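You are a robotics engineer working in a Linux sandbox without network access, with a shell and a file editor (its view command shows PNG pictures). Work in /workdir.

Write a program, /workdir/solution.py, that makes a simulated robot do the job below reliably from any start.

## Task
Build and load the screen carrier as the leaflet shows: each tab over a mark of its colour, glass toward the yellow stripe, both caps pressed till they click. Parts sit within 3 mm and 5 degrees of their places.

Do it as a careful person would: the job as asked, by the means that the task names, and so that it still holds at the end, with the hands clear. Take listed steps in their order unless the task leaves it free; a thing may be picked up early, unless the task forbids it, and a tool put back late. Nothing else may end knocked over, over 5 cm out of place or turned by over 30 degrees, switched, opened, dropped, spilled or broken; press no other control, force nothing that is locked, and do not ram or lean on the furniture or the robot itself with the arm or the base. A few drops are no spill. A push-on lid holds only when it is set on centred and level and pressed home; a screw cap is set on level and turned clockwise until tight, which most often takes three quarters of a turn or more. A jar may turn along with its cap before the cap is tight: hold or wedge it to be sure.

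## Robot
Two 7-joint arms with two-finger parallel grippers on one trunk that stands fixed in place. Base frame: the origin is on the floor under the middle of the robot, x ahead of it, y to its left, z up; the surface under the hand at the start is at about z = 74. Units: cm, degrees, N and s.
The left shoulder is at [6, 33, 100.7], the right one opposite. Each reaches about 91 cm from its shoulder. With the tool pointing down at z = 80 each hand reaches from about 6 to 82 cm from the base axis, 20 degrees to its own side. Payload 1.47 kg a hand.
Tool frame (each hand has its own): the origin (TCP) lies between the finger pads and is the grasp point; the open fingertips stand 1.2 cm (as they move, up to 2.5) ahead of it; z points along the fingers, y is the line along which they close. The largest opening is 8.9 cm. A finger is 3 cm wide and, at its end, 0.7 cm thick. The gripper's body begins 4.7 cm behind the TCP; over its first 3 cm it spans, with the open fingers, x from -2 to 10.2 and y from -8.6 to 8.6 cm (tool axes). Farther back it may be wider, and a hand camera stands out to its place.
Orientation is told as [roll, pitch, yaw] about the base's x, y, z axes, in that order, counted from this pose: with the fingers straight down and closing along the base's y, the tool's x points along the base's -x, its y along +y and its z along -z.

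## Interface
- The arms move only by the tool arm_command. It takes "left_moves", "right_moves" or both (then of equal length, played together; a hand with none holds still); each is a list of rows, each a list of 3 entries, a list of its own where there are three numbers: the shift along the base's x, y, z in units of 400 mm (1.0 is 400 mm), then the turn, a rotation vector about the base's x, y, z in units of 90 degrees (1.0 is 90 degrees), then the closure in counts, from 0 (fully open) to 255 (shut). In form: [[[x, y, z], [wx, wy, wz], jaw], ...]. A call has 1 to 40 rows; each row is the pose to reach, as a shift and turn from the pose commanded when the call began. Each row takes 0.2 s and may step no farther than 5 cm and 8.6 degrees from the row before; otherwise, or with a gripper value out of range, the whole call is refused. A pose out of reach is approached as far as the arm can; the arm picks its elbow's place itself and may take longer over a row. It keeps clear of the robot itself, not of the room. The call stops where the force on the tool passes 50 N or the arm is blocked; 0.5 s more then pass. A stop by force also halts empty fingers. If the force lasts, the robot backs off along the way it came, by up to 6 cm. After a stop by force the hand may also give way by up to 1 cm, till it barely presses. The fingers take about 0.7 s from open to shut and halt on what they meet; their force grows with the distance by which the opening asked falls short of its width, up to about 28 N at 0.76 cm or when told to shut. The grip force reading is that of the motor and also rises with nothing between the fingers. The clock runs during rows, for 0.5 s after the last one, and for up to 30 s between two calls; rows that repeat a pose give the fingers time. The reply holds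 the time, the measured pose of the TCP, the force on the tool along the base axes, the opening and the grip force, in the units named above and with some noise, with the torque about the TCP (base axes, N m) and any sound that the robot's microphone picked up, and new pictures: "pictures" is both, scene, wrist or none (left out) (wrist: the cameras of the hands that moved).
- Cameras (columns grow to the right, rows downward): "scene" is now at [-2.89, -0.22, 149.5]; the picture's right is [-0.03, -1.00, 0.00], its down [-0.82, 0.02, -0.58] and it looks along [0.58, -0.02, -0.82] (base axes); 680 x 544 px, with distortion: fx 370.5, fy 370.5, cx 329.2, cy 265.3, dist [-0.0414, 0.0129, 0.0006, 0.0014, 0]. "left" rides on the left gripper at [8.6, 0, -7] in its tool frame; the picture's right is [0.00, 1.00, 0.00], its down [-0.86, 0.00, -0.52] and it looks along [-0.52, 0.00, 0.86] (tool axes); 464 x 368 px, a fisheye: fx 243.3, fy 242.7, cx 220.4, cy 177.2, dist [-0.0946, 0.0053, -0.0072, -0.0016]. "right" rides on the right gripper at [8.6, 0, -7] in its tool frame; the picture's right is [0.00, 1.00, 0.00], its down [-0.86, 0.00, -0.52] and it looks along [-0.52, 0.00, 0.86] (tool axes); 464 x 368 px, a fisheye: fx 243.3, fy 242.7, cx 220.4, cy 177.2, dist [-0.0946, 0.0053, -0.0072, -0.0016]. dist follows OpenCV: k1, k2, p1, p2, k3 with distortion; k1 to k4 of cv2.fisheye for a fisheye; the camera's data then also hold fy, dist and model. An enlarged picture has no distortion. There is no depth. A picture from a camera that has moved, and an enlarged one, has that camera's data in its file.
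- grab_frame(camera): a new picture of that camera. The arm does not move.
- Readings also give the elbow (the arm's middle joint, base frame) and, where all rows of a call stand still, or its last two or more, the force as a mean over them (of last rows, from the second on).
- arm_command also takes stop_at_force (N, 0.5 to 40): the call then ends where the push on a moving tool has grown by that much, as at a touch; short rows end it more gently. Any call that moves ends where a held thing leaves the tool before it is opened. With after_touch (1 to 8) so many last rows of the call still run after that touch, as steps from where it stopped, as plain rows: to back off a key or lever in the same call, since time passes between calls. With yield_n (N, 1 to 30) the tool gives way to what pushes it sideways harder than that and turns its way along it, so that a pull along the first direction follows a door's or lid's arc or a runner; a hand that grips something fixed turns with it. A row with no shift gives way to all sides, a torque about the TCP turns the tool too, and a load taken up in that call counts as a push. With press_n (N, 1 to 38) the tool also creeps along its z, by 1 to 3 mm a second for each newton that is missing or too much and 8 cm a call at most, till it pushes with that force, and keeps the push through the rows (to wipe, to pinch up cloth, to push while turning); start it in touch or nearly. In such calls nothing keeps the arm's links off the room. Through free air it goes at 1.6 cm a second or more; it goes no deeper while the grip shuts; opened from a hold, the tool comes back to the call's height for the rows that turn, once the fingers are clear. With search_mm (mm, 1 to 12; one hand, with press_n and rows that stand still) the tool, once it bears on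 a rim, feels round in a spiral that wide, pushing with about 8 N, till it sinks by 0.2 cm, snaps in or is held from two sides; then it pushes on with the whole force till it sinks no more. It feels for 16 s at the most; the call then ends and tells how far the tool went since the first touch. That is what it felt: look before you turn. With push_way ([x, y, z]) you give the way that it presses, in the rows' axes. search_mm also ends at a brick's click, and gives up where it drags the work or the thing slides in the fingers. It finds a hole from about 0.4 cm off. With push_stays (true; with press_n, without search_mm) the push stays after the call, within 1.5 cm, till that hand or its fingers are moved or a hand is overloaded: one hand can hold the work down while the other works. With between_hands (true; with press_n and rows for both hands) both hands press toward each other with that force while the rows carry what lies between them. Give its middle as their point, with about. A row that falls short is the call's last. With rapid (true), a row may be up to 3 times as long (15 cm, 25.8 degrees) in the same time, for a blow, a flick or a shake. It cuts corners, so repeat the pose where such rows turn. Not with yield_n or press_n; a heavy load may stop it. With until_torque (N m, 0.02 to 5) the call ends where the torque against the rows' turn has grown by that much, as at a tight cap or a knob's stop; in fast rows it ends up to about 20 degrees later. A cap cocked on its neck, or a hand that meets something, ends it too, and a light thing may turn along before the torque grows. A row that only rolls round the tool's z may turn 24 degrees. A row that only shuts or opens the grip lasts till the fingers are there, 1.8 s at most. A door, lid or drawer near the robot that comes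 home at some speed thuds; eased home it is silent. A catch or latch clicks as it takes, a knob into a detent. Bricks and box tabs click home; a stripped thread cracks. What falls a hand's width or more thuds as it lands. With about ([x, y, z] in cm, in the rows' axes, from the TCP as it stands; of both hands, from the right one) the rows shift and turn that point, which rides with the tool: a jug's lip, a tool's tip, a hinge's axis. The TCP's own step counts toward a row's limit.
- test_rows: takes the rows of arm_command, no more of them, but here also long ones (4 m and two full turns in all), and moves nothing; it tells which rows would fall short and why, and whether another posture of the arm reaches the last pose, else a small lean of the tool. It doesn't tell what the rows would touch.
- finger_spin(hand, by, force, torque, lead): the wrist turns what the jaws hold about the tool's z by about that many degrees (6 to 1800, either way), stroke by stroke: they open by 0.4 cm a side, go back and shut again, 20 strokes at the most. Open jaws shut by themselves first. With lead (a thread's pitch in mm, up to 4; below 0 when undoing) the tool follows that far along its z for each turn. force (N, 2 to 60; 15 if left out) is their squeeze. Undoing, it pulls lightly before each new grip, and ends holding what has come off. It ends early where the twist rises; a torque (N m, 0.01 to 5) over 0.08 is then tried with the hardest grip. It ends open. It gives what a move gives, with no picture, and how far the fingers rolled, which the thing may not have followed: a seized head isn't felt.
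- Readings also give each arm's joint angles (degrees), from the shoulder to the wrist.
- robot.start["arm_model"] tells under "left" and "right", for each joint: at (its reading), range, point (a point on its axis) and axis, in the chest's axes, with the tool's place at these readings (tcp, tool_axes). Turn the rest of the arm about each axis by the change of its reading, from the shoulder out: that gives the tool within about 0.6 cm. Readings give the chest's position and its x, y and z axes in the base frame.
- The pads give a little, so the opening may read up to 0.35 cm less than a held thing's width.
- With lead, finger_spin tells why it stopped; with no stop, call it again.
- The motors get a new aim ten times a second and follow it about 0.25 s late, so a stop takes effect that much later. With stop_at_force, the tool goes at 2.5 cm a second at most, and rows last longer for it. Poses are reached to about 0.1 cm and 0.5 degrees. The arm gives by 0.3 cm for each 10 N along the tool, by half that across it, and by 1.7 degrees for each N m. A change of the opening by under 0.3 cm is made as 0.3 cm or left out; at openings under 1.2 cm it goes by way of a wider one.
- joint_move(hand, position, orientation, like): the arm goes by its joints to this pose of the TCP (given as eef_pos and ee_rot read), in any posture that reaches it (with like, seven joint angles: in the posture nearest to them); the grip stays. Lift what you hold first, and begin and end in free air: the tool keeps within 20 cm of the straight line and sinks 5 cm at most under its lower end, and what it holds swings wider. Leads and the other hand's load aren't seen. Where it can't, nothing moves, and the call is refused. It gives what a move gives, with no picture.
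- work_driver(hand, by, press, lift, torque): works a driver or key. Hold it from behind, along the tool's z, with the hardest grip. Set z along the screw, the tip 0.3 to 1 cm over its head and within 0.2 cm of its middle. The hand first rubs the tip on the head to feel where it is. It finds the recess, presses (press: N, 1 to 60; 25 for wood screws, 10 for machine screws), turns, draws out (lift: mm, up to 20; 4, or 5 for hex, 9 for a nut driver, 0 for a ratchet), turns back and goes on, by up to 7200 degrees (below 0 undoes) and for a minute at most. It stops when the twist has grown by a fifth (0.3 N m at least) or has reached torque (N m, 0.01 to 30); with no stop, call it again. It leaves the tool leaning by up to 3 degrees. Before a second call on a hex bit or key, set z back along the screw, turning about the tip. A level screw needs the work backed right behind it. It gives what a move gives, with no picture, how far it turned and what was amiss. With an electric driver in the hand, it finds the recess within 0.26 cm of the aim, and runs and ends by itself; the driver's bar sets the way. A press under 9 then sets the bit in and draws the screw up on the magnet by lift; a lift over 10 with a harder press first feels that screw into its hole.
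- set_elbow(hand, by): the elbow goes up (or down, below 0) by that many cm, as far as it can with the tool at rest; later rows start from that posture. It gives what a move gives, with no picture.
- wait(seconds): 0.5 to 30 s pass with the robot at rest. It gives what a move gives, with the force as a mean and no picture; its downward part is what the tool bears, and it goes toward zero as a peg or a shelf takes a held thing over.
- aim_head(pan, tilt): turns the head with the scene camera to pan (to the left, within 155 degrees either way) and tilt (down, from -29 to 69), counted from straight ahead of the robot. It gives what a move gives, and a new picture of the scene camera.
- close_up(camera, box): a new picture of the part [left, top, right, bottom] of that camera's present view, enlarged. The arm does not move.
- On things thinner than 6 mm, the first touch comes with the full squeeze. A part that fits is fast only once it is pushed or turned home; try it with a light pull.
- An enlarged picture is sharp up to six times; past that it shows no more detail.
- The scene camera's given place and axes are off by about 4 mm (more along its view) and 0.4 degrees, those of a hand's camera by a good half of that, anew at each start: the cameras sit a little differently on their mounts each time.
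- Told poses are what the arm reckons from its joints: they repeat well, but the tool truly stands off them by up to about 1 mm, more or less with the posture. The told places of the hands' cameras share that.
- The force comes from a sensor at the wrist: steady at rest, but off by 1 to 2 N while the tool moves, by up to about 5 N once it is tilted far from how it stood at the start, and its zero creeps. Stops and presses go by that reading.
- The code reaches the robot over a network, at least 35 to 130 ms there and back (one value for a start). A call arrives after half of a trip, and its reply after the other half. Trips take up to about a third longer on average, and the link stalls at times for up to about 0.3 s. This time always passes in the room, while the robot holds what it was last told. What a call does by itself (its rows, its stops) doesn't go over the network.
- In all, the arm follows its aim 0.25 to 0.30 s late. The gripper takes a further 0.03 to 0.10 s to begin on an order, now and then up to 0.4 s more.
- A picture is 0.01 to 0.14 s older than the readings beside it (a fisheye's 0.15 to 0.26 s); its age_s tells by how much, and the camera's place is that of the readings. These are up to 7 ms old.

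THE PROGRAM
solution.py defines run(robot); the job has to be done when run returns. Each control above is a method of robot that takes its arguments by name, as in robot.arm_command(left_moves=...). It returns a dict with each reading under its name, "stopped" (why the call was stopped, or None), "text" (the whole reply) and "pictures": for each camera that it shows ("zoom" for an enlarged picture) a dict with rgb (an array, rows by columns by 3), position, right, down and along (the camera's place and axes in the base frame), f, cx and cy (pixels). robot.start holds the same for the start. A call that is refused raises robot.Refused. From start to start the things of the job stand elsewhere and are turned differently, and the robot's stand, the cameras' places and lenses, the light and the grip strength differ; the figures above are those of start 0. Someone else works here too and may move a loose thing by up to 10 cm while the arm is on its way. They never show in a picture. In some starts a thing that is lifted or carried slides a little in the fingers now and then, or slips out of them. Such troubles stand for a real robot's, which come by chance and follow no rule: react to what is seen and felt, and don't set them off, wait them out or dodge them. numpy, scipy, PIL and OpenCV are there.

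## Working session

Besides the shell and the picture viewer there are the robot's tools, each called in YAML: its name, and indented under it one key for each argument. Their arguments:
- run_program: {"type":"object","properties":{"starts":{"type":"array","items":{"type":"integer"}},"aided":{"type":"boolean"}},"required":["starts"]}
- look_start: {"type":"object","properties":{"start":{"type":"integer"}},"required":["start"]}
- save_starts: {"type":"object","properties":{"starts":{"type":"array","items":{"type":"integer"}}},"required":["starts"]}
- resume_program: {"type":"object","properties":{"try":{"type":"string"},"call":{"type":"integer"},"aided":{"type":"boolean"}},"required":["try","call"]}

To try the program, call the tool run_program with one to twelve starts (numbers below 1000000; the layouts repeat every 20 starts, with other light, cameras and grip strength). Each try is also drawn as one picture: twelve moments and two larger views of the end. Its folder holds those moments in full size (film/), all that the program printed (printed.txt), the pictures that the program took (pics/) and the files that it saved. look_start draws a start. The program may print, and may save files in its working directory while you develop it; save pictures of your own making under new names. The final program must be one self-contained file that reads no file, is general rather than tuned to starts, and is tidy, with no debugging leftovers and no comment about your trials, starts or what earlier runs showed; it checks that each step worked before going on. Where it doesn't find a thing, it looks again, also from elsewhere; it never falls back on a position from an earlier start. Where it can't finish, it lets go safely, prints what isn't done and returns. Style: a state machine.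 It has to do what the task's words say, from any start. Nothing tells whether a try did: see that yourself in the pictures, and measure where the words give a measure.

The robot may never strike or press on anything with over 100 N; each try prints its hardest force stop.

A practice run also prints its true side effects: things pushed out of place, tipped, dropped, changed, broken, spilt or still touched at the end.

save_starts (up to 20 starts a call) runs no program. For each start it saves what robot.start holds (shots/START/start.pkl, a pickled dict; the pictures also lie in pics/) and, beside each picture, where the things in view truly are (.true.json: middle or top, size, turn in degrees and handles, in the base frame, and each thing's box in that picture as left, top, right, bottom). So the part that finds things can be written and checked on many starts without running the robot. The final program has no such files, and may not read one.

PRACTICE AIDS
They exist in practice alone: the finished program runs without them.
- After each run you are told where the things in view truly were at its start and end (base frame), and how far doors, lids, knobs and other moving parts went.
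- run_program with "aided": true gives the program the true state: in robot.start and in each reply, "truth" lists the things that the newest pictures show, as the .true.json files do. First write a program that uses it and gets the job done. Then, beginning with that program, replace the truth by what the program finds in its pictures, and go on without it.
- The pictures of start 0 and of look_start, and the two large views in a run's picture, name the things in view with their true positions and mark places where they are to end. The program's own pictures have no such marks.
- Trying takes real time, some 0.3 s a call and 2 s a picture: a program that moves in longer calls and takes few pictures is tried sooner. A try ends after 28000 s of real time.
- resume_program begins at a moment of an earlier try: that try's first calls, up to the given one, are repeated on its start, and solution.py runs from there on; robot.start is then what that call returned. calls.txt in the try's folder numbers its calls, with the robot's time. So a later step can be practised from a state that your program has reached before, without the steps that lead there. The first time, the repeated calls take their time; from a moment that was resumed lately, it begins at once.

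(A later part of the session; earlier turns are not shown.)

```bash
cd /workdir && cat src/f_bench.py; sed -n 330,540p src/g_job.py
```

```text
# ---------------------------------------------------------------- what is where

LEVEL = (0.5, 0.5, 0.0, 3.0, 0.0, 0.0)
FROM_AFAR = (1.0, 1.0, 1.0, 3.0, 0.3, 0.3)
TABLE_MIDDLE, TABLE_REACH = np.array([62.0, 0.0, TABLE]), (38.0, 68.0)
SURE = 0.5


def look_for(picture, patches, edges, guess, reach, turns, freedom=LEVEL, cell=0.2, least=0.35):
    """Searches round the guess by colour, then fits the edges. Returns None if they don't agree."""
    for _, pose in search(picture, patches, guess[:3, 3], reach, heading(guess) + np.array(turns), cell, least=least):
        sight = fit([picture], edges, pose, freedom, 3 * cell)
        if sight.support > SURE:
            return sight
    return None


def search_table(picture, kind, least):
    """The poses in which parts of this kind seem to stand waiting."""
    found = search(picture, kind.patches, TABLE_MIDDLE + (0, 0, kind.rest), TABLE_REACH, kind.headings,
                   min(0.3, kind.size[0] / 11), 12, (kind.size[0], 2.5), least)
    return [pose for _, pose in found]


def is_new(pose, known):
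    return all(distance(pose, each) > 2.0 for each in known)


def facing(picture, panel):
    """The exact pose of a standing panel, which looks much the same when turned round or moved on by a rib."""
    for shifts in ((0.0, -0.3, 0.3, -0.6, 0.6), SLOTS[2:5]):
        guesses = [panel @ frame(x=along, yaw=turn) for along in shifts for turn in (0, 180)]
        sights = [fit([picture], PANEL.edges, guess, LEVEL, 0.3) for guess in guesses]
        panel = max(sights, key=lambda sight: sight.support).pose
    return panel


def see_load(picture, kind, tool, held):
    """The part's pose in the tool's frame, for it may have slid down or turned between the fingers."""
    if kind.is_screen or kind is CAP:
        return held
    pinch = inverse(held) @ frame(z=1.5)
    guesses = [tool @ held @ pinch @ frame(pitch=pitch) @ inverse(pinch) @ frame(z=-slid)
               for slid in (0.0, 0.6, 1.2) for pitch in (0.0, -4.0, 4.0) if slid or not pitch]
    sights = [fit([picture], kind.edges, guess, (0.2, 0.05, 0.4, 0.3, 3.0, 0.0), 0.3) for guess in guesses]
    best = max(sights, key=lambda sight: sight.support + 0.1 * (sight is sights[0]))
    return inverse(tool) @ best.pose if best.support > SURE else held


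class Bench:
    """What is known of the things on the table, and how pictures bring it up to date."""

    def __init__(self):
        self.todo, self.built, self.loose = leaflet_steps(), [], []
        self.base = self.holder = self.rack = self.leaflet = None
        self.vacant = []    # parts that a closer look did not bear out

    def carrier(self):
        return [Part(BASE, np.eye(4)), *self.built]

    @property
    def panels_lean(self):
        """They do so in their grooves till a rail holds them."""
        return not any(part.kind is RAIL for part in self.built)

    def screens(self):
        return [part for part in self.loose if part.kind.is_screen]

    def standing_screens(self):
        """Those in the holder and those in the carrier."""
        return self.screens() + [Part(part.kind, self.base @ part.pose) for part in self.built if part.kind.is_screen]

    def missing(self, kind):
        return sum(step.kind is kind for step in self.todo) - sum(part.kind is kind for part in self.loose)

    def fixtures(self):
        known = ((HOLDER, self.holder), (RACK, self.rack), (LEAFLET, self.leaflet))
        return ([Part(part.kind, self.base @ part.pose) for part in self.carrier()]
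                + [Part(kind, pose) for kind, pose in known if pose is not None])

    @property
    def ahead(self):
        """How far from the robot the row of things stands, which is well inside the table's edge."""
        return np.median([part.pose[0, 3] for part in self.fixtures() if part.kind in (BASE, HOLDER, RACK)])

    def obstacles(self):
        return boxes_of(self.fixtures())

    def surroundings(self, part):
        """Everything that is known, but for this part."""
        return [Part(GROUND, np.eye(4)), *self.fixtures(), *(each for each in self.loose if each is not part)]

    def goal(self, seat):
        return Goal(seat.kind, self.base @ seat.pose, boxes_of(self.carrier(), self.base))

    def fill(self, seat, part):
        self.loose.remove(part)
        self.todo.remove(seat)
        self.built.append(seat)

    def forget(self, part):
        self.loose.remove(part)
        self.vacant.append(part)

    def find_base(self, picture, guess, reach, turns, cell=0.4):
        frame_parts = [part for part in self.carrier() if part.kind in (BASE, PANEL, RAIL)]
        for _, pose in search(picture, patches_of(frame_parts), guess[:3, 3], reach,
                              heading(guess) + np.array(turns), cell, least=0.2):
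            return self.follow_base(picture, pose) or self.follow_base(picture, pose, FROM_AFAR)
        return False

    def follow_base(self, picture, guess, freedom=LEVEL):
        """Refines the carrier's pose from a picture that shows it close to the guess."""
        rigid = [part for part in self.carrier() if part.kind in (BASE, PANEL, RAIL)]
        rigid = rigid[:1] if self.panels_lean else rigid
        sight = fit([picture.behind(boxes_of(self.built, guess))], edges_of(rigid), guess, freedom, 0.5)
        if sight.support > SURE:
            self.base = levelled(sight.pose, TABLE)
        return sight.support > SURE

    def place_holder(self, pose):
        for screen in self.screens():
            screen.pose = pose @ inverse(self.holder) @ screen.pose
        self.holder = pose

    def stock(self):
        return [Part(screen.kind, inverse(self.holder) @ screen.pose) for screen in self.screens()]

    def find_holder(self, picture):
        rim = [each for each in HOLDER.patches if each[0] == "table"]
        patches = HOLDER.patches if self.holder is None else rim + patches_of(self.stock())
        for _, pose in search(picture, patches, TABLE_MIDDLE, TABLE_REACH, np.arange(0, 360, 2), 0.3, 4, (8, 8), 0.1):
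            if distance(pose, self.base) > 16:
                self.holder = pose
                self.loose = [part for part in self.loose if not part.kind.is_screen]
                self.loose += [Part(part.kind, pose @ part.pose) for part in screens_in_holder(picture, pose)]
                return

    def take_stock(self, picture):
        """Looks for those things whose places are not known."""
        picture = picture.behind(boxes_of(self.built, self.base))
        if self.leaflet is None:
            for _, pose in search(picture, LEAFLET.patches, (self.base[0, 3] + 28, 0.0, TABLE), (16, 30),
                                  np.arange(-30, 31, 2), 0.4, least=0.55):
                self.leaflet = pose @ frame(x=-1.5) @ LEAFLET_LEAN
        if any(self.missing(kind) for kind in SCREENS.values()):
            self.find_holder(picture)
        for kind in filter(self.missing, (PANEL, RAIL, BAR, CAP)):
            for pose in search_table(picture, kind, kind.least):
                known = [part.pose for part in self.loose + self.vacant if part.kind is kind]
                if self.missing(kind) > 0 and is_new(pose, known):
                    self.loose.append(Part(kind, pose))
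        racked = [part.pose for part in self.loose if part.kind in (PANEL, RAIL)]
        if self.rack is None and len(racked) == 4:
            self.rack = frame(*np.mean(racked, axis=0)[:2, 3], TABLE, heading(racked[-1]))

    def follow_part(self, picture, part):
        """Refines a loose part's pose from close by. Tells whether it is still there."""
        kind = part.kind
        turns, leeway = ([0], 0.0) if kind is CAP else (range(-14, 15), 2.0)
        for turn in (0, 180)[:1 + (kind is PANEL)]:
            sight = look_for(picture, kind.patches, kind.edges, part.pose @ frame(yaw=turn), 3.2, turns,
                             (0.5, 0.5, 0, leeway, 0, 0), 0.1, 0.6)
            if sight:
                part.pose = facing(picture, sight.pose) if kind is PANEL else sight.pose
                return True
        return False

    def follow_screen(self, picture, screen):
        """Refines the poses of the holder and of a screen in it.

        Returns how far the screen's top leans off its slot, or None if they are not there.
        """
        stock = self.stock()
        yaw = heading(along_lines(picture, raised(self.holder, 5.0), 16.0, 21.0, np.arange(-5, 5.1, 0.25)))
        for _, pose in search(picture, patches_of(stock), self.holder[:3, 3], 1.4, [yaw], 0.1):
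            holder = fit([picture.behind(boxes_of(stock, pose))], edges_of([Part(HOLDER, np.eye(4)), *stock]),
                         pose, (0.5, 0.5, 0, 0, 0, 0), 0.6)
            if holder.support > SURE / 2:
                self.place_holder(holder.pose)
                tab = fit([picture], screen.kind.edges, screen.pose, (0.3, 0.6, 0, 0, 0, 0), 0.7)
                if tab.support > SURE:
                    along, across, _ = (inverse(screen.pose) @ tab.pose)[:3, 3]
                    screen.pose = screen.pose @ frame(x=along)
                    return 0.85 * across * screen.pose[:3, 1]
        return None

    def see_panel(self, picture, seat):
        """The best fit of a panel that stands in its groove and may lean."""
        return max((fit([picture], PANEL.edges, self.base @ seat.pose @ frame(y=lean), (0.15, 0.3, 0, 0.3, 0, 0), 0.25)
                    for lean in (0.0, 0.3, 0.6)), key=lambda sight: sight.support * sight.visible)

    def sits(self, picture, seat):
        """Whether the picture shows the part down in its seat."""
        self.follow_base(picture.behind(boxes_of([seat], self.base)), self.base)
        picture, target = picture.behind(boxes_of(self.built, self.base)), self.base @ seat.pose
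        if seat.kind is PANEL:
            target = self.see_panel(picture, seat).pose
        sight = fit([picture], seat.kind.edges, target, (0.2, 0.1, 0.3, 0.3, 1.0, 0.0), 0.4)
        _, _, height, _, pitch, _ = unframe(inverse(target) @ sight.pose)
        return sight.support > SURE and abs(height) < 0.65 and abs(pitch) < 2.5

    def is_seated(self, pose, seat):
        """Whether a part in this pose is in its seat."""
        kind, play = seat.kind, 0.5 + 0.4 * (seat.kind is PANEL)
        ends = np.array([(-0.5, 0.0, 0.0), (0.5, 0.0, 0.0)]) * kind.size[0]
        offsets = [inverse(self.base @ seat.pose) @ pose @ frame(yaw=turn) for turn in kind.turns]
        return any(norm(carry(offset, ends) - ends).max() < play and offset[2, 2] > 0.98 for offset in offsets)

    def way_in(self, picture, seat):
        """The poses by which a part goes from above its seat into it, as the picture shows the carrier."""
        kind, target = seat.kind, self.base @ seat.pose
        if kind is RAIL and self.panels_lean:
            front, back = ((self.see_panel(picture, panel).pose - self.base @ panel.pose)[:3, 3] @ target[:3, 0]
                           for panel in sorted(self.built[:2], key=lambda panel: -panel.pose[1, 3]))
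            return rail_way(target, *np.clip((0.85 * front, 1.15 * back), -0.52, 0.52))
        if kind is PANEL:
            return panel_way(target)
        if kind.is_screen:
            return screen_way(target, kind)
        if kind in (BAR, CAP):
            hidden = picture.behind(boxes_of(self.built, self.base))
            far, near = (fit([hidden], RAIL.edges, self.base @ rail.pose, (0.1, 0.1, 0, 0.3, 0, 0), 0.3).pose[:3, 3]
                         for rail in self.built[2:4])
            place = (far + near) / 2 + (far - near) * seat.pose[0, 3] / (2 * PIN_SPACING)
            target = frame(*place[:2], target[2, 3], bearing(far - near))
        return [raised(target, kind.entry + HOVER), target]


        return self.check

    def check(self):
        """Sees from above that the part sits in its place."""
        arm, bench, kind = self.arm, self.bench, self.seat.kind
        view = raised(arm.aim, 3.0)
        if kind.is_screen or kind is RAIL:
            arm.travel(self.view_from(self.beside(view)))
        else:
            arm.travel(self.view_from(view), FULL_OPENING)
        return self.secure if bench.sits(arm.look(), self.seat) else self.recover

    def secure(self):
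        """A cap is pushed down its pin with the shut fingertips till it clicks."""
        if self.seat.kind is not CAP or "snap" in self.link.sounds:
            return self.tick_off
        hand, tool = plan_press(self.part.pose, self.arm.hand, self.arm.pose)
        self.use(hand)
        arm = self.arm
        arm.travel(raised(tool, 1.0), opening=0.0)
        arm.feel(raised(tool, -0.6), force=6.0)
        for _ in range(9):
            deeper = shifted(arm.aim, (*(tool - arm.pose)[:2, 3], -0.5))
            if "snap" in self.link.sounds or arm.force[2] > 42.0 or arm.move(deeper, pace=0.3, rest=0):
                break
        arm.move(raised(tool, 1.0), pace=0.7, rest=0)
        return self.check if "snap" in self.link.sounds else self.again(self.check, "the cap does not click", 3)

    def tick_off(self):
        self.bench.fill(self.seat, self.part)
        self.failures, self.tried, self.link.sounds = Counter(), [], []
        return self.choose

    # ------------------------------------------------------------ getting a part back

    def recover(self):
        """Looks from all sides for a part that has left the fingers or does not sit as it should."""
        bench, part, kind = self.bench, self.part, self.part.kind
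        expected = [part.pose, bench.base @ self.seat.pose]
        if self.load:
            expected.insert(0, self.arm.pose @ self.load.pose)
            self.arm.load = None
        pictures, searched, place, things = [], [], expected[0], bench.surroundings(part)
        scale, on_the_spot = (0.55, int(distance(place, expected[-1]) < 3.0)) if kind is CAP else (1.0, 2)
        for attempt in range(6):
            if attempt >= on_the_spot:
                place = spot(self.overview(OVER_A_HEAP), kind, expected, things, searched[-3:], self.random)
            searched.append(place)
            pictures = pictures[-4:] + self.look_round(place[:3, 3], 45 - 45 * (attempt % 2), scale)
            sight = locate(pictures, kind, [place, *expected], things, self.random, 24.0 * scale ** 2)
            if not sight or sight.support < SURE or merit_of(sight) < 0.8:
                continue
            if bench.is_seated(laid_flat(kind, sight.pose), self.seat):
                part.pose = sight.pose
                return self.secure
            if merit_of(sight) > 1.5 and (kind is not CAP or sight.support > 0.68):
                part.pose = laid_flat(kind, sight.pose)
                if kind is CAP and stands_free(part, things):
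                    part.pose = levelled(part.pose, TABLE + kind.rest)
                    return self.again(self.choose, "the cap cannot be put on")
                return self.again(self.salvage, f"the {kind.name} cannot be taken up again", 10)
        raise Trouble(f"the {kind.name} is lost from sight")

    def salvage(self):
        """Takes the part up as it lies, and draws it clear."""
        part, kind, things = self.part, self.part.kind, self.bench.surroundings(self.part)
        goal = self.bench.goal(self.seat)
        hand, grip = plan_salvage(goal, part.pose, boxes_of(things), self.tried)
        worth = grip.costs + 2.5 * len(self.tried) - 5.0
        self.push = kind is not CAP and plan_push(goal, part, things, self.tried, worth)
        if self.push:
            return self.push_free
        if grip.costs >= IMPOSSIBLE:
            raise Trouble(f"the {kind.name} lies out of reach")
        tool, self.span = part.pose @ grip.tools, grip.spans
        self.tried.append(tool)
        arm = self.approach(hand, tool @ frame(z=-5.0), grip.openings)
        if self.take(arm, tool, grip):
            arm.load = Part(kind, pinched(kind, inverse(arm.pose) @ part.pose, self.span))
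            if any(self.draw_out(ways_out(arm, self.span, things)[choice]) for choice in (0, 3, 6, 9)):
                self.tried = []
                return self.stand_cap if kind is CAP else self.inspect
            part.pose, arm.load = arm.pose @ arm.load.pose, None
        arm.grip(grip.openings)
        arm.feel(arm.aim @ frame(z=-5.0), force=9.0)
        return self.recover

    def approach(self, hand, tool, opening):
        """Brings a hand to a pose near the fallen part, which may stand higher than all else."""
        clear = max(CLEAR_HEIGHT, corners_of(boxes_of([self.part]))[:, 2].max() + 2.0)
        self.use(hand, clear)
        self.arm.travel(tool, opening, clear)
        return self.arm

    def draw_out(self, shifts):
        """Tells whether the load came all the way without catching on something."""
        for shift in shifts:
            if self.arm.feel(shifted(self.arm.aim, shift), force=7.0):
                self.arm.move(shifted(self.arm.aim, -0.5 * unit(shift)))
                return False
        return True

    def push_free(self):
        """The fingers push the part along its length, out of the place that hems it in."""
        push, self.tried = self.push, [self.push.tool]
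        on_table = corners_of(boxes_of([self.part]))[:, 2].max() < TABLE + BASE_SIZE[2]
        arm = self.approach(push.hand, raised(push.tool, 4.0), push.opening)
        arm.settle(arm.aim)
        if arm.feel(raised(push.tool, -1.0 if on_table else -0.4), force=3.5, pace=0.3) and not on_table:
            arm.move(raised(arm.aim, 0.1), rest=0)
        start = arm.pose
        if (start - push.tool)[2, 3] < 1.0:
            arm.feel(shifted(arm.aim, push.shift + unit(push.shift)), force=7.0 if on_table else 2.0, pace=0.3)
            self.part.pose = shifted(self.part.pose, (arm.pose - start)[:3, 3])
        arm.feel(shifted(arm.aim, -0.6 * unit(push.shift)), raised(arm.aim, 3.0), force=9.0)
        self.bench.find_base(self.overview(OVER_A_HEAP), self.bench.base, 6.0, range(-15, 16, 3))
        return self.recover

    def stand_cap(self):
        """A cap is set down on the table, as upright as the grip allows, to be taken afresh."""
        self.set_down(righting(inverse(self.load.pose)[None])[0][0])
        return self.recover

    @staticmethod
    def take(arm, tool, grip):
        """Feels its way in along the fingers and shuts them. Tells whether they hold the part."""
        arm.settle(arm.aim)
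        growth = fingertip(grip.spans) - fingertip(grip.openings)
        touched = arm.feel(tool @ frame(z=1.5 * growth), force=3.5, pace=0.4)
        short = (tool - arm.pose)[:3, 3] @ tool[:3, 2]
        if short > 0.7:
            return False
        arm.grip(0.0, by=-tool[:3, 2] * growth * (0.7 if touched else 1.0))
        return arm.pinches(grip.spans, 0.9)

    def inspect(self):
        """Shows the part to the head from both sides, to see how it sits between the fingers."""
        arm, kind, views = self.arm, self.part.kind, []
        tools = [frame(self.meeting, 0.3 * SHOULDERS[arm.hand][1], MEETING_HEIGHT, yaw) @ DOWN for yaw in (-90, 90)]
        for tool in sorted(tools, key=lambda tool: abs(posture(arm.hand, tool)[2] - arm.roll)):
            arm.travel(arm.lifted(tool, CLEAR_HEIGHT))
            self.check_hold()
            room = [(pose, low - 3.0, high + 3.0) for pose, low, high in boxes_of([arm.load], arm.pose)]
            picture = self.head_view(corners_of(room))
            views.append(clues_in_hand(picture, arm.pose, self.span, self.bench.surroundings(self.part)))
        if not arm.pinches(self.span):
            arm.load.pose = see_wedged(views, arm.load, self.random)
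            return self.hand_over
        flips = list(zip(*(see_in_hand(view, arm.load) for view in views)))
        sights = max(flips, key=lambda flip: sum(map(merit_of, flip)) + (flip is flips[0]))
        least = max(0.4, 0.75 * max(sight.support for sight in sights))
        seen = [sight.pose for sight in sights if sight.support > least] or [arm.load.pose]
        held = pinched(kind, halfway(seen[0], seen[-1]), self.span)
        holds = np.array([held @ frame(yaw=turn) for turn in kind.turns])
        goal = self.bench.goal(self.seat)
        costs = goal.directly(arm.hand, inverse(holds))
        arm.load.pose = holds[costs.argmin()]
        return self.align if costs.min() < goal.least_cost + HANDOVER else self.hand_over

    def hand_over(self):
        """The other hand takes the part by a better grip."""
        giver, taker, kind = self.arm, self.arms[other(self.arm.hand)], self.part.kind
        grip, pose = plan_handover(self.bench.goal(self.seat), giver.hand, giver.load, self.span, self.meeting)
        if grip.costs >= IMPOSSIBLE:
            raise Trouble(f"the {kind.name} cannot be turned the right way")
        giver.travel(pose @ inverse(giver.load.pose))
        tool = giver.pose @ giver.load.pose @ grip.tools
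        taker.travel(tool @ frame(z=-12.0), grip.openings)
        self.check_hold()
        if self.take(taker, tool, grip):
            taker.load = Part(kind, pinched(kind, inverse(taker.pose) @ giver.pose @ giver.load.pose, grip.spans))
            giver.load, self.arm, free, opening, self.span = None, taker, giver, self.span + 2.0, grip.spans
        else:
            free, opening = taker, grip.openings
        free.grip(opening)
        free.move(free.aim @ frame(z=-12.0), pace=1.5)
        free.park()
        return self.again(self.inspect, f"the hands cannot pass the {kind.name} on", 8)

    # ------------------------------------------------------------ the end

    def set_down(self, attitude):
        """Lays the load on a free spot of the table, with the tool in this attitude."""
        arm = self.arm
        tool = plan_set_down(arm, attitude, self.bench.surroundings(self.part)[1:], self.bench.ahead)
        arm.travel(raised(tool, SAG + 0.5))
        arm.feel(raised(tool, -1.0), force=3.0, pace=0.12)
        self.part.pose, arm.load = arm.pose @ arm.load.pose, None
        arm.grip(self.span + 2.0)
        arm.move(arm.aim @ frame(z=-5.0), pace=1.0)

    def give_up(self, trouble):
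        """Lets go safely and tells what is left to do."""
        print(f"Stopped because {trouble}. Not done:", ", ".join(step.kind.name for step in self.bench.todo))
        with suppress(Trouble, Dropped, self.link.robot.Refused):
            if self.load:
                self.set_down(DOWN)
        for arm in self.arms.values():
            with suppress(Trouble, Dropped, self.link.robot.Refused):
                arm.park(OVER_A_HEAP)

    def finish(self):
        for arm in self.arms.values():
            arm.park()
        print("The carrier is built and loaded.")


def run(robot):
    Job(robot).run()
```

```bash
cd /workdir && sed -n 40,62p runs/061_start1048/calls.txt | cut -c1-220; cat dev/pic.py; cat src/d_arm.py
```

```text
40 76.4 s close_up
41 88.3 s arm_command
42 90.2 s arm_command
43 91.6 s arm_command
44 95.0 s arm_command
45 95.1 s grab_frame
46 101.2 s arm_command
47 102.2 s aim_head
48 102.3 s close_up
49 102.4 s close_up
50 102.5 s close_up
51 104.0 s set_elbow
52 109.6 s arm_command
53 109.7 s grab_frame
54 111.6 s arm_command
55 111.7 s grab_frame
56 115.6 s arm_command
57 115.7 s grab_frame
58 118.6 s arm_command
59 118.6 s grab_frame
60 122.5 s arm_command
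61 122.6 s grab_frame
62 124.5 s arm_command
# pic.py RUN call,call,.. [cols] [size]: pictures by call number
import sys,glob; sys.path.insert(0,'/workdir/dev')
from PIL import Image, ImageDraw
def rundir(r): return sorted(glob.glob(f'/workdir/runs/{r}*'))[0]
def picfile(run,call):
    calls=[int(l.split()[0]) for l in open(rundir(run)+'/calls.txt') if l.split()[-1] in ('grab_frame','close_up','aim_head')]
    fs=[f for f in sorted(glob.glob(f"{rundir(run)}/pics/*.png"),key=lambda f:int(f.split('/')[-1].split('_')[0])) if '/000_' not in f]
    return fs[calls.index(call)]
if __name__=='__main__':
    cols=int(sys.argv[3]) if len(sys.argv)>3 else 2; sz=int(sys.argv[4]) if len(sys.argv)>4 else 640
    items=[(x.split(':')[0],int(x.split(':')[1])) if ':' in x else (sys.argv[1],int(x)) for x in sys.argv[2].split(',')]
    ims=[Image.open(picfile(*x)).convert('RGB') for x in items]
    hh=max(int(sz*i.height/max(i.width,i.height)) for i in ims)
    W=Image.new('RGB',(cols*sz,((len(ims)+cols-1)//cols)*hh))
    for k,(x,im) in enumerate(zip(items,ims)):
        s=sz/max(im.size); im=im.resize((int(im.width*s),int(im.height*s)),Image.LANCZOS)
        ImageDraw.Draw(im).text((3,3),str(x[1]),fill=(255,255,0)); W.paste(im,((k%cols)*sz,(k//cols)*hh))
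    W.save('/workdir/view/a.png')
# ---------------------------------------------------------------- arms

SHOULDERS = {"left": np.array([6.0, 33.0, 100.7]), "right": np.array([6.0, -33.0, 100.7])}
UPPER_ARM, FOREARM, FOREARM_BEND = 29.77, 35.11, np.radians(12.75)
WRIST_BACK, WRIST_ASIDE = 24.7, 7.6
STRETCH = 64.2
IMPOSSIBLE = 100.0
FULL_OPENING, SHUT = 8.89, 255
FINGERTIP = 2.5
CAMERA = np.array([8.6, 0.0, -7.0])
CLEAR_HEIGHT = TABLE + 12.6


def posture(hand, tools):
    """With the elbow up: shoulder-to-wrist distance, wrist bend, and wrist roll (0 to 360)."""
    reach, along, across = tools[..., :3, 3] - SHOULDERS[hand], tools[..., :3, 2], tools[..., :3, 0]
    forearm = unit(reach * (1, 1, 0))
    for _ in range(4):
        aside = unit(forearm - along * dot(forearm, along)[..., None])
        span = reach - WRIST_BACK * along - WRIST_ASIDE * aside
        stretch = norm(span)
        cosine = (stretch ** 2 + FOREARM ** 2 - UPPER_ARM ** 2) / (2 * stretch * FOREARM)
        slope = (np.arcsin(span[..., 2] / stretch) - np.arccos(np.clip(cosine, -1, 1)) - FOREARM_BEND)[..., None]
        forearm = np.cos(slope) * unit(span * (1, 1, 0)) + np.sin(slope) * (0, 0, 1)
    bend = np.degrees(np.arccos(np.clip(dot(forearm, along), -1, 1)))
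    roll = np.degrees(np.arctan2(dot(np.cross(aside, across), along), -dot(aside, across))) % 360.0
    return stretch, bend, roll


def strain(hand, tools):
    """How awkward tool poses are for the arm; IMPOSSIBLE or more if it can't take them."""
    stretch, bend, roll = posture(hand, tools)
    room = np.minimum(roll, 360.0 - roll)
    beyond = np.maximum(0.0, np.max([stretch - STRETCH, (18.0 - bend) / 5, (12.0 - room) / 5], axis=0))
    return (np.maximum(0.0, stretch - 63.0) + np.maximum(0.0, 30.0 - bend) / 6
            + (np.maximum(0.0, 45.0 - room) / 18) ** 2 + IMPOSSIBLE * (beyond + (beyond > 0)))


def within_reach(hand, tool, limit=STRETCH):
    """The pose, drawn level toward the shoulder until the arm reaches it."""
    for _ in range(8):
        excess = posture(hand, tool)[0] - limit
        if excess <= 0:
            break
        tool = shifted(tool, unit((SHOULDERS[hand] - tool[:3, 3]) * (1, 1, 0)) * (excess + 0.02))
    return tool


def fingertip(opening):
    """How far the fingertips stand ahead of the tool point."""
    return np.interp(opening, (2.4, 6.8, FULL_OPENING), (FINGERTIP, 1.9, 1.2))


def finger_boxes(tools, opening):
    """The two fingers, at one or many poses and openings."""
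    boxes = []
    for side in (-1, 1):
        tips = tools.copy()
        tips[..., :3, 3] += (tools[..., :3, 1].T * side * opening / 2 + tools[..., :3, 2].T * fingertip(opening)).T
        boxes += [(tips, *box(0.0, side * thickness / 2, low, high, 3.0, thickness))
                  for thickness, low, high in ((0.9, -0.6, -0.3), (1.55, -2.0, -0.6), (2.6, -5.5, -2.0))]
    return boxes


def hand_boxes(tools, opening):
    """Wrist, body, camera, linkage and fingers."""
    return [(tools, *box(0.0, 0.0, -28.0, -14.0, 10.0, 10.0)), (tools, *box(0.0, 0.0, -14.0, -6.5, 8.5, 11.0)),
            (tools, *box(7.7, 0.0, -10.0, -4.7, 7.0, 6.0)), (tools, *box(0.0, 0.0, -8.0, -4.0, 4.0, 15.0)),
            *finger_boxes(tools, opening)]


def gripper_boxes(opening):
    """What the gripper hides from its own camera, as boxes in the tool's frame."""
    half, tip = opening / 2, fingertip(opening)
    boxes = [box(0.0, 0.0, -8.0, -4.6, 8.8, 13.0)]
    for side in (-1, 1):
        boxes += [box(0.0, side * (half + 0.8), tip - 4.3, tip + 0.25, 3.5, 1.75),
                  box(0.0, side * (0.8 * half + 1.5), -5.0, tip - 3.6, 4.0, 0.4 * half + 2.8),
                  box(0.0, side * 5.0, -5.0, -3.3, 4.0, 7.2)]
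    return boxes


def steps(way, pace):
    return [pose for start, end in zip(way, way[1:]) for pose in glide(start, end, pace)]


class Arm:
    """One arm with its gripper and camera. It keeps track of the pose that was last commanded."""

    def __init__(self, link, hand):
        self.link, self.hand = link, hand
        self.jaw = 0
        self.aim = self.pose
        self.load = None    # the part that it holds, with its pose in the tool's frame
        self.camera_correction = np.eye(4)

    def look(self):
        data = self.link.call("grab_frame", camera=self.hand)["pictures"][self.hand]
        gripper = [(self.pose, *each) for each in gripper_boxes(self.opening)]
        return Picture(data, self.camera_correction).behind(gripper)

    def reading(self, name):
        return self.link.readings[f"{self.hand}_{name}"]

    @property
    def pose(self):
        roll, pitch, yaw = self.reading("ee_rot")
        return frame(*self.reading("eef_pos"), yaw, pitch, roll) @ DOWN

    @property
    def opening(self):
        return self.reading("opening")

    @property
    def force(self):
        return np.array(self.reading("wrist_force"))

    @property
    def twisted(self):
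        """Whether the shoulder has turned so far that it will soon be at its end."""
        return max(np.abs(self.reading("joint angles"))[[0, 2]]) > 140.0

    @property
    def roll(self):
        """Of the wrist, from 0 to 360."""
        return 180.0 + self.reading("joint angles")[6] * np.sign(SHOULDERS[self.hand][1])

    def play(self, poses, **options):
        """Sends the poses as rows. Returns why the arm stopped, or None."""
        while poses:
            rows = []
            for tool in poses[:40]:
                turn = Rotation.from_matrix(tool[:3, :3] @ self.aim[:3, :3].T).as_rotvec(degrees=True)
                if np.linalg.norm(turn) > 170.0:
                    break
                shift = tool[:3, 3] - self.aim[:3, 3]
                rows.append([(shift / 40.0).tolist(), (turn / 90.0).tolist(), self.jaw])
            way, poses = [self.aim, *poses[:len(rows)]], poses[len(rows):]
            reply = self.link.call("arm_command", **{f"{self.hand}_moves": rows}, **options)
            self.aim, stopped = way[-1], reply["stopped"]
            if not stopped and "out of reach" in reply["text"] and not self.is_at(self.aim):
                stopped = "out of reach"
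            if stopped and "row's line" in stopped:
                start, end = min(zip(way, way[1:]), key=lambda row: self.error(row[1])[0])
                line = unit((end - start)[:3, 3])
                self.aim = shifted(end, line * ((self.pose - end)[:3, 3] @ line))
            elif stopped or "press_n" in options:
                self.aim = self.pose
            if stopped and "left the tool" in stopped and self.load:
                raise Dropped
            if stopped:
                return stopped
        return None

    def set_jaw(self, opening):
        self.jaw = int(round(SHUT * (1 - min(opening, FULL_OPENING) / FULL_OPENING)))

    def grip(self, opening, by=(0.0, 0.0, 0.0)):
        """Sets the opening (0 squeezes), with a small shift of the tool if asked."""
        self.set_jaw(opening)
        self.play([shifted(self.aim, by)] * 2)

    def pinches(self, span, slack=0.16):
        """Whether the fingers have stopped on something of that width."""
        return -0.24 - 0.03 * span < self.opening - span < slack

    def move(self, *waypoints, pace=3.0, rest=1, **options):
        poses = steps([self.aim, *waypoints], pace)
        return self.play(poses + poses[-1:] * rest, **options)

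    def feel(self, *waypoints, force, pace=0.5):
        """Moves slowly through the poses. Tells whether it met that force on the way."""
        return self.move(*waypoints, pace=pace, rest=0, stop_at_force=force) is not None

    def error(self, tool):
        """Distance and angle from the measured pose to this one."""
        turn = Rotation.from_matrix(tool[:3, :3] @ self.pose[:3, :3].T).magnitude()
        return np.linalg.norm(tool[:3, 3] - self.pose[:3, 3]), np.degrees(turn)

    def is_at(self, tool):
        apart, angle = self.error(tool)
        return apart < 0.5 and angle < 2.0

    def settle(self, tool):
        """Trims the pose in free air. Moves go by steps of 0.1 cm and 0.5 degrees, so less is left."""
        shift = (tool - self.pose)[:3, 3]
        turn = Rotation.from_matrix(tool[:3, :3] @ self.pose[:3, :3].T).as_rotvec(degrees=True)
        shift, turn = shift * (np.abs(shift) > 0.07), turn * (np.abs(turn) > 0.35)
        if shift.any() or turn.any():
            trimmed = shifted(self.aim, shift)
            trimmed[:3, :3] = Rotation.from_rotvec(turn, degrees=True).as_matrix() @ trimmed[:3, :3]
            self.move(trimmed, rest=0)
        self.aim = tool

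    def lifted(self, tool, clear, limit=STRETCH):
        """The pose, raised till the hand and its load are over that height, and within reach."""
        boxes = hand_boxes(tool, 0.0) + (boxes_of([self.load], tool) if self.load else [])
        return within_reach(self.hand, raised(tool, max(0.0, clear - corners_of(boxes)[:, 2].min())), limit)

    def route(self, tool, clear):
        """Up, across and down to the pose, with the wrist rolling the way that it has room for."""
        up, over = self.lifted(self.aim, clear), self.lifted(tool, clear)
        rolls = np.unwrap([self.roll, *posture(self.hand, np.array(glide(up, over, 3.0)))[2]], period=360.0)
        across = [self.lifted(pose, clear, STRETCH + 0.3) for pose in glide(up, over, 3.0, rolls[-1] // 360)]
        return glide(self.aim, up, 3.0) + steps([up, *across], 4.5) + glide(over, tool, 3.0)

    def travel(self, tool, opening=None, clear=CLEAR_HEIGHT):
        """Goes to the pose, over everything on the table."""
        if opening is not None:
            self.set_jaw(opening)
        if abs(self.reading("joint angles")[2]) > 40.0 and not self.load:
            self.link.call("set_elbow", hand=self.hand, by=20.0)
        for attempt in range(3):
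            near = distance(tool, self.pose) < 1.5 and self.error(tool)[1] < 5.0
            poses = glide(self.aim, tool, 3.0) if near else self.route(tool, clear + 3.0 * attempt)
            stopped = self.play(poses + poses[-1:] * 2)
            if self.is_at(tool) and (attempt or not self.twisted):
                return
            self.aim = self.pose
            if self.twisted or attempt and stopped == "out of reach":
                self.unwind(self.lifted(tool, clear + 8.0))
        raise Trouble(f"the {self.hand} arm does not get to where it is needed")

    def unwind(self, tool):
        """Takes a fresh posture at this pose, going by the joints."""
        self.move(within_reach(self.hand, raised(self.aim, max(0.0, tool[2, 3] - self.aim[2, 3]))))
        x, y, z, yaw, pitch, roll = unframe(tool @ DOWN).tolist()
        side = 1.0 if self.hand == "left" else -1.0
        _, bend, wrist = posture(self.hand, tool)
        like = [-side * bearing(tool[:3, 3] - SHOULDERS[self.hand]), 20.0, 0.0, 100.0, 0.0, bend,
                side * (wrist - 180.0)]
        try:
            self.link.call("joint_move", hand=self.hand, position=[x, y, z],
                           orientation=[roll, pitch, yaw], like=[float(v) for v in like])
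        except self.link.robot.Refused:
            pass
        self.aim = self.pose

    def park(self, clear=CLEAR_HEIGHT):
        side = np.sign(SHOULDERS[self.hand][1])
        place = frame(36.0, 57.0 * side, 102.0, 180.0 + 40.0 * side) @ DOWN
        if distance(self.pose, place) > 1.0:
            self.travel(self.lifted(place, clear), clear=clear)


class Link:
    """The connection to the robot, with its newest readings and the sounds that it has heard."""

    def __init__(self, robot):
        self.robot = robot
        self.readings = dict(robot.start)
        self.sounds = []

    def call(self, control, **arguments):
        reply = getattr(self.robot, control)(**arguments)
        self.readings.update(reply)
        self.sounds += re.findall(r"\w+", " ".join(re.findall(r"heard:(.*)", reply["text"])))
        return reply
```

View /workdir/runs/061_start1048/film.png

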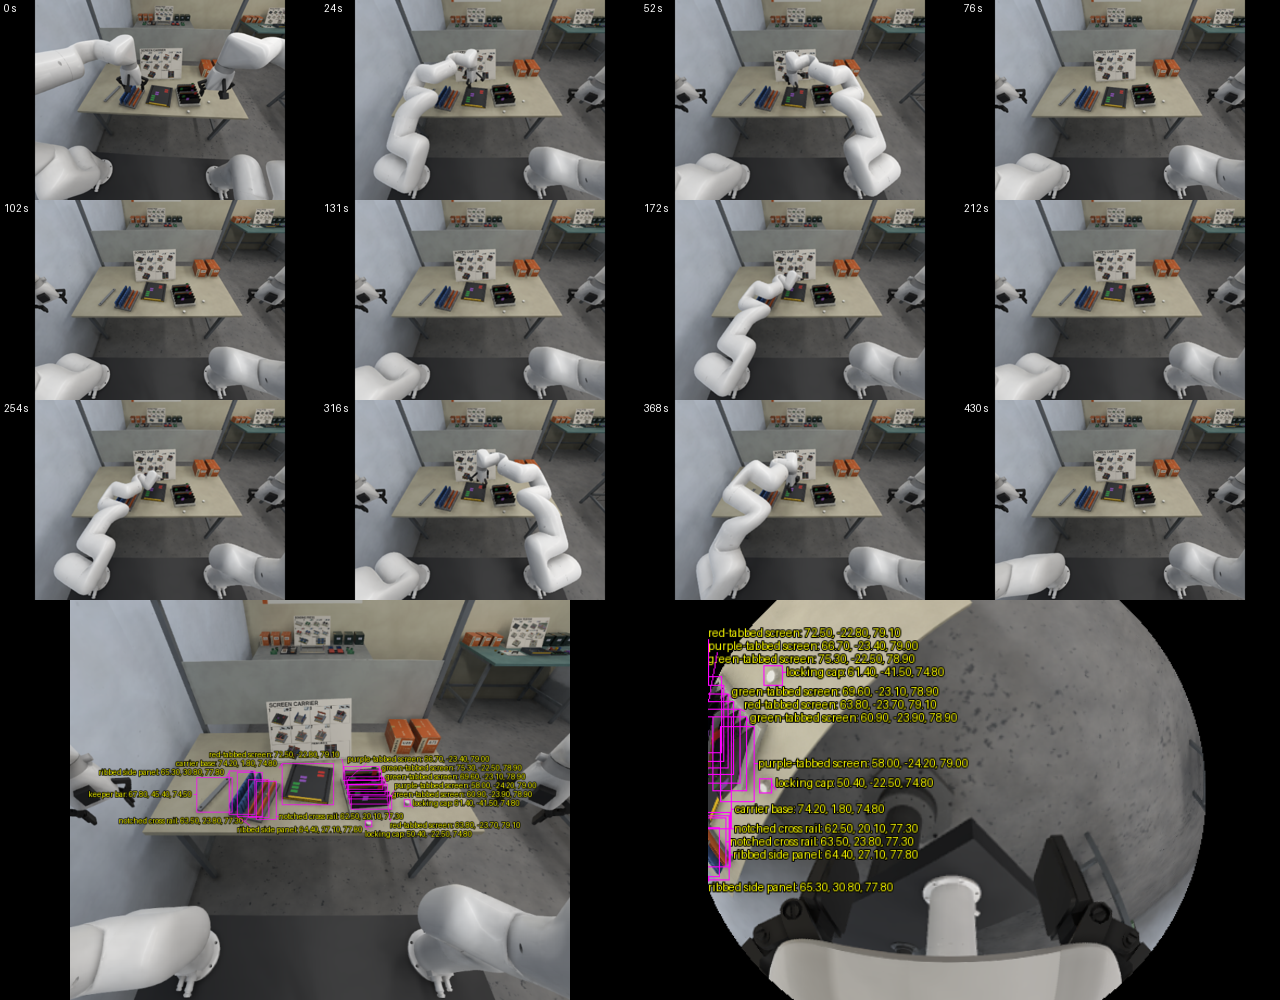

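```bash
cd /workdir && sed -n 1,150p src/c_parts.py; cat dev/resume.sh; cat build.sh
```

```text
# ---------------------------------------------------------------- the things

SLOTS = np.linspace(-7.2, 7.2, 7)
SLOT_COLOURS = ["green"] * 3 + ["purple"] * 2 + ["red"] * 2
TAB_PLACES = {"green": 5.6, "purple": 3.0, "red": -5.0}
TAB_HEIGHTS = {"green": 1.3, "purple": 1.5, "red": 1.7}
HOLDER_SLOTS = np.linspace(-8.7, 8.7, 7)
PIN_SPACING = 9.4
GROOVE = 8.6
LEAFLET_LEAN = frame(pitch=35.0)
BASE_SIZE = np.array([22.8, 21.0, 1.6])


def box(x, y, low, high, length, width):
    return np.array([x - length / 2, y - width / 2, low]), np.array([x + length / 2, y + width / 2, high])


def grips(offsets, tilts):
    return list(itertools.product(offsets, (0, 180), tilts))


@dataclass(eq=False)
class Kind:
    """The looks of a kind of part and the ways to handle it."""
    name: str
    size: tuple             # length, width and height of its body
    rest: float             # height of its top over the table, where it waits
    patches: list           # for searching by colour
    edges: np.ndarray       # for fitting, seen from above
    blocks: list            # its shape in colours, the most telling last, for finding it however it lies
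    extras: list = field(default_factory=list)      # boxes of what stands out from the body
    depth: float = 0.0      # how far the fingers reach down past its top
    openings: tuple = ()    # of the fingers, to take it and to let it go
    entry: float = 0.0      # how far it slides into its seat
    grips: list = field(default_factory=list)       # offset along it, yaw and tilt of the hand
    turns: tuple = (0,)     # about its upright axis, that leave it the same
    least: float = 0.6      # score from which a search takes it for found

    @property
    def is_screen(self):
        return self in SCREENS.values()

    @property
    def tab(self):
        """Where along a screen its tab stands."""
        return TAB_PLACES[self.name.split()[0]]

    @property
    def headings(self):
        """Those that a search has to try."""
        return [0] if self is CAP else range(0, 360 // len(self.turns), 2)

    @property
    def boxes(self):
        length, width, height = self.size
        return [box(0, 0, -height, 0, length, width)] * (height > 0) + self.extras

    @cached_property
    def skin(self):
        return skin_of(self.blocks)

    @cached_property
    def contour(self):
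        return contour_of(self.blocks)


class Drum(Kind):
    """A round part with a hole in its bottom."""

    def rim(self, z, share=1.0):
        return circle(0.0, 0.0, z * self.size[2], share * self.size[0] / 2 - 0.015, 16)

    @cached_property
    def skin(self):
        samples = [(point, unit(point * (1, 1, 0))) for z in (-0.15, -0.38, -0.62, -0.85) for point in self.rim(z)]
        samples += [(point, (0, 0, 1 + 2 * z))
                    for z in (0, -1) for share in (0.55, 0.85) for point in self.rim(z, share)]
        return np.array([[*point, *normal, 0.15, TINTS.index(tint)]
                         for tint in ("plain", "white") for point, normal in samples])

    @cached_property
    def contour(self):
        top, bottom = self.rim(0), self.rim(-1)
        sides = [outline([top[k - 1], bottom[k - 1], bottom[k], top[k]], "any", normal=unit(top[k - 1] + top[k]))
                 for k in range(len(top))]
        return np.vstack([outline(top, "any"), outline(bottom[::-1], "any", normal=(0, 0, -1)), *sides,
                          outline(self.rim(-1, 0.33), "white", wall=False, normal=(0, 0, -1))])


def base_kind():
    length, width, height = BASE_SIZE
    marks = [(colour, u, TAB_PLACES[colour]) for u, colour in zip(SLOTS, SLOT_COLOURS)]
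    patches = [patch(colour, 1.0, u + np.array([-0.4, 0.4]), v + np.array([-1.1, 1.1]), height)
               for colour, u, v in marks]
    patches.append(patch("yellow", 2.0, -10.77, np.linspace(-7, 7, 6), height))
    edges = [outline(rectangle(u, v, height, 1.6, 3.2), colour, wall=False) for colour, u, v in marks]
    edges.append(edge((-10.28, -7.2, height), (-10.28, 7.2, height), "yellow", wall=False))
    edges.append(outline(rectangle(0, 0, height, length, width), "black", spacing=0.7))
    blocks = [("black", *box(0, 0, 0, height, length, width)), ("yellow", *box(-10.77, 0, 1, height + 0.01, 1.0, 14.4)),
              *((colour, *box(u, v, 1, height + 0.01, 1.6, 3.2)) for colour, u, v in marks)]
    return Kind("base", (length, width, 0.0), 0.0, patches, np.vstack(edges), blocks,
                [box(0, 0, 0, height, length, width)])


def panel_kind():
    mouths = [(-10.1, -8.7), *((u - 0.455, u + 0.455) for u in SLOTS), (8.7, 10.1)]
    edges = [edge((-10.6, -0.55, 0), (10.6, -0.55, 0), "blue"),
             edge((10.6, -0.5, 0), (10.6, 0.25, 0), "blue", spacing=0.15),
             edge((-10.6, 0.25, 0), (-10.6, -0.5, 0), "blue", spacing=0.15)]
    for low, high in mouths:
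        edges += [edge((low, -0.08, 0), (low, 0.28, 0), "blue", wall=False),
                  edge((high, 0.28, 0), (high, -0.08, 0), "blue", wall=False)]
    for (_, low), (high, _) in zip(mouths, mouths[1:]):
        edges.append(edge((high, 0.55, -0.45), (low, 0.55, -0.45), "blue"))
    ribs = np.linspace(-8.4, 8.4, 8)
    patches = [patch("blue", 2.0, np.linspace(-10.3, 10.3, 12), -0.3, (0.0, -2.0, -4.5)),
               patch("blue", 1.0, ribs, 0.3, 0.0),
               patch("blue", -1.0, (-11.3, 11.3), -0.2, 0.0),
               patch("blue", -1.0, ribs, (-1.1, 1.1), 0.0)]
    cuts = np.sort([-10.6, -9.85, -8.95, *(SLOTS - 0.2), *(SLOTS + 0.2), 8.95, 9.85, 10.6])
    blocks = [block("blue", (-10.6, 10.6), (-0.55, -0.05), (-6.6, 0)),
              *(block("blue", rib, (-0.05, 0.55), (-5.5, -0.2)) for rib in cuts.reshape(-1, 2))]
    return Kind("side panel", (21.2, 1.1, 6.6), 7.1, patches, np.vstack(edges), blocks, depth=3.2,
                openings=(2.3, 2.1), entry=1.1, grips=grips((0.0, -2.5, 2.5, -4.5, 4.5), (0, 10, 20, 30)))


def rail_kind():
    edges = [outline(rectangle(0, 0, 0, 20.0, 0.81), "orange"),
             edge((10, -0.3, 0), (10, 0.3, 0), "orange", spacing=0.1),
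             edge((-10, 0.3, 0), (-10, -0.3, 0), "orange", spacing=0.1)]
    along = np.linspace(-9.6, 9.6, 10)
    patches = [patch("orange", 2.0, along, 0.0, (0.0, -1.0, -2.0)),
               patch("orange", -1.0, (-10.6, 10.6), 0.0, 0.0),
               patch("orange", -1.0, along, (-0.9, 0.9), 0.0)]
    feet = ((-10, -8.92), (-8.28, 8.28), (8.92, 10))
    blocks = [block("plain", (-0.3, 0.3), (-0.3, 0.3), (0, 2.1)), block("orange", (-10, 10), (-0.4, 0.4), (-2.05, 0)),
              *(block("orange", foot, (-0.4, 0.4), (-3.5, -2.05)) for foot in feet)]
    return Kind("cross rail", (20.0, 0.8, 3.5), 4.0, patches, np.vstack(edges), blocks,
                [box(0, 0, 0, 2.1, 0.9, 0.9)], depth=2.2, openings=(2.2, 1.7), entry=1.4,
                grips=grips((1.0, 3.5, 5.5), (0, 10, 20, 30)), turns=(0, 180), least=0.55)


def screen_kind(colour):
    place, top = TAB_PLACES[colour], TAB_HEIGHTS[colour]
    corners = np.array([(place - 1.1, 0.19, 0.1), (place - 1.1, 0.19, top),
                        (place + 1.1, 0.19, top), (place + 1.1, 0.19, 0.1)])
    edges = [edge(*ends[::side], colour, wall=False, spacing=0.2, normal=(0, -side, 0))
             for ends in zip(corners[1:], corners) for side in (-1, 1)]
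    patches = [patch(colour, 2.0, place + np.array([-0.7, 0.0, 0.7]), 0.2, (0.3, top - 0.4)),
               patch(colour, -1.0, place + np.array([-1.6, 1.6]), 0.2, (0.3, top - 0.4))]
#!/bin/bash
# resume.sh RUN STEP [extra.py]: builds solution.py to go on from that saved state; prints the call
cd /workdir; ./build.sh >/dev/null
echo "RESUME = '$(base64 -w0 runs/$1/state$2.pkl)'" >> solution.py
[ -n "$3" ] && cat $3 >> solution.py
grep "STATE $2 " runs/$1/log.txt
#!/bin/bash
cd /workdir
python -c "
import glob
open('solution.py','w').write('\\n\\n\\n'.join(open(f).read().strip() for f in sorted(glob.glob('src/[a-z]_*.py')))+'\\n')"
[ "$1" = final ] || cat dev/tail.py >> solution.py
python -m py_compile solution.py && rm -rf __pycache__ && wc -l solution.py
```

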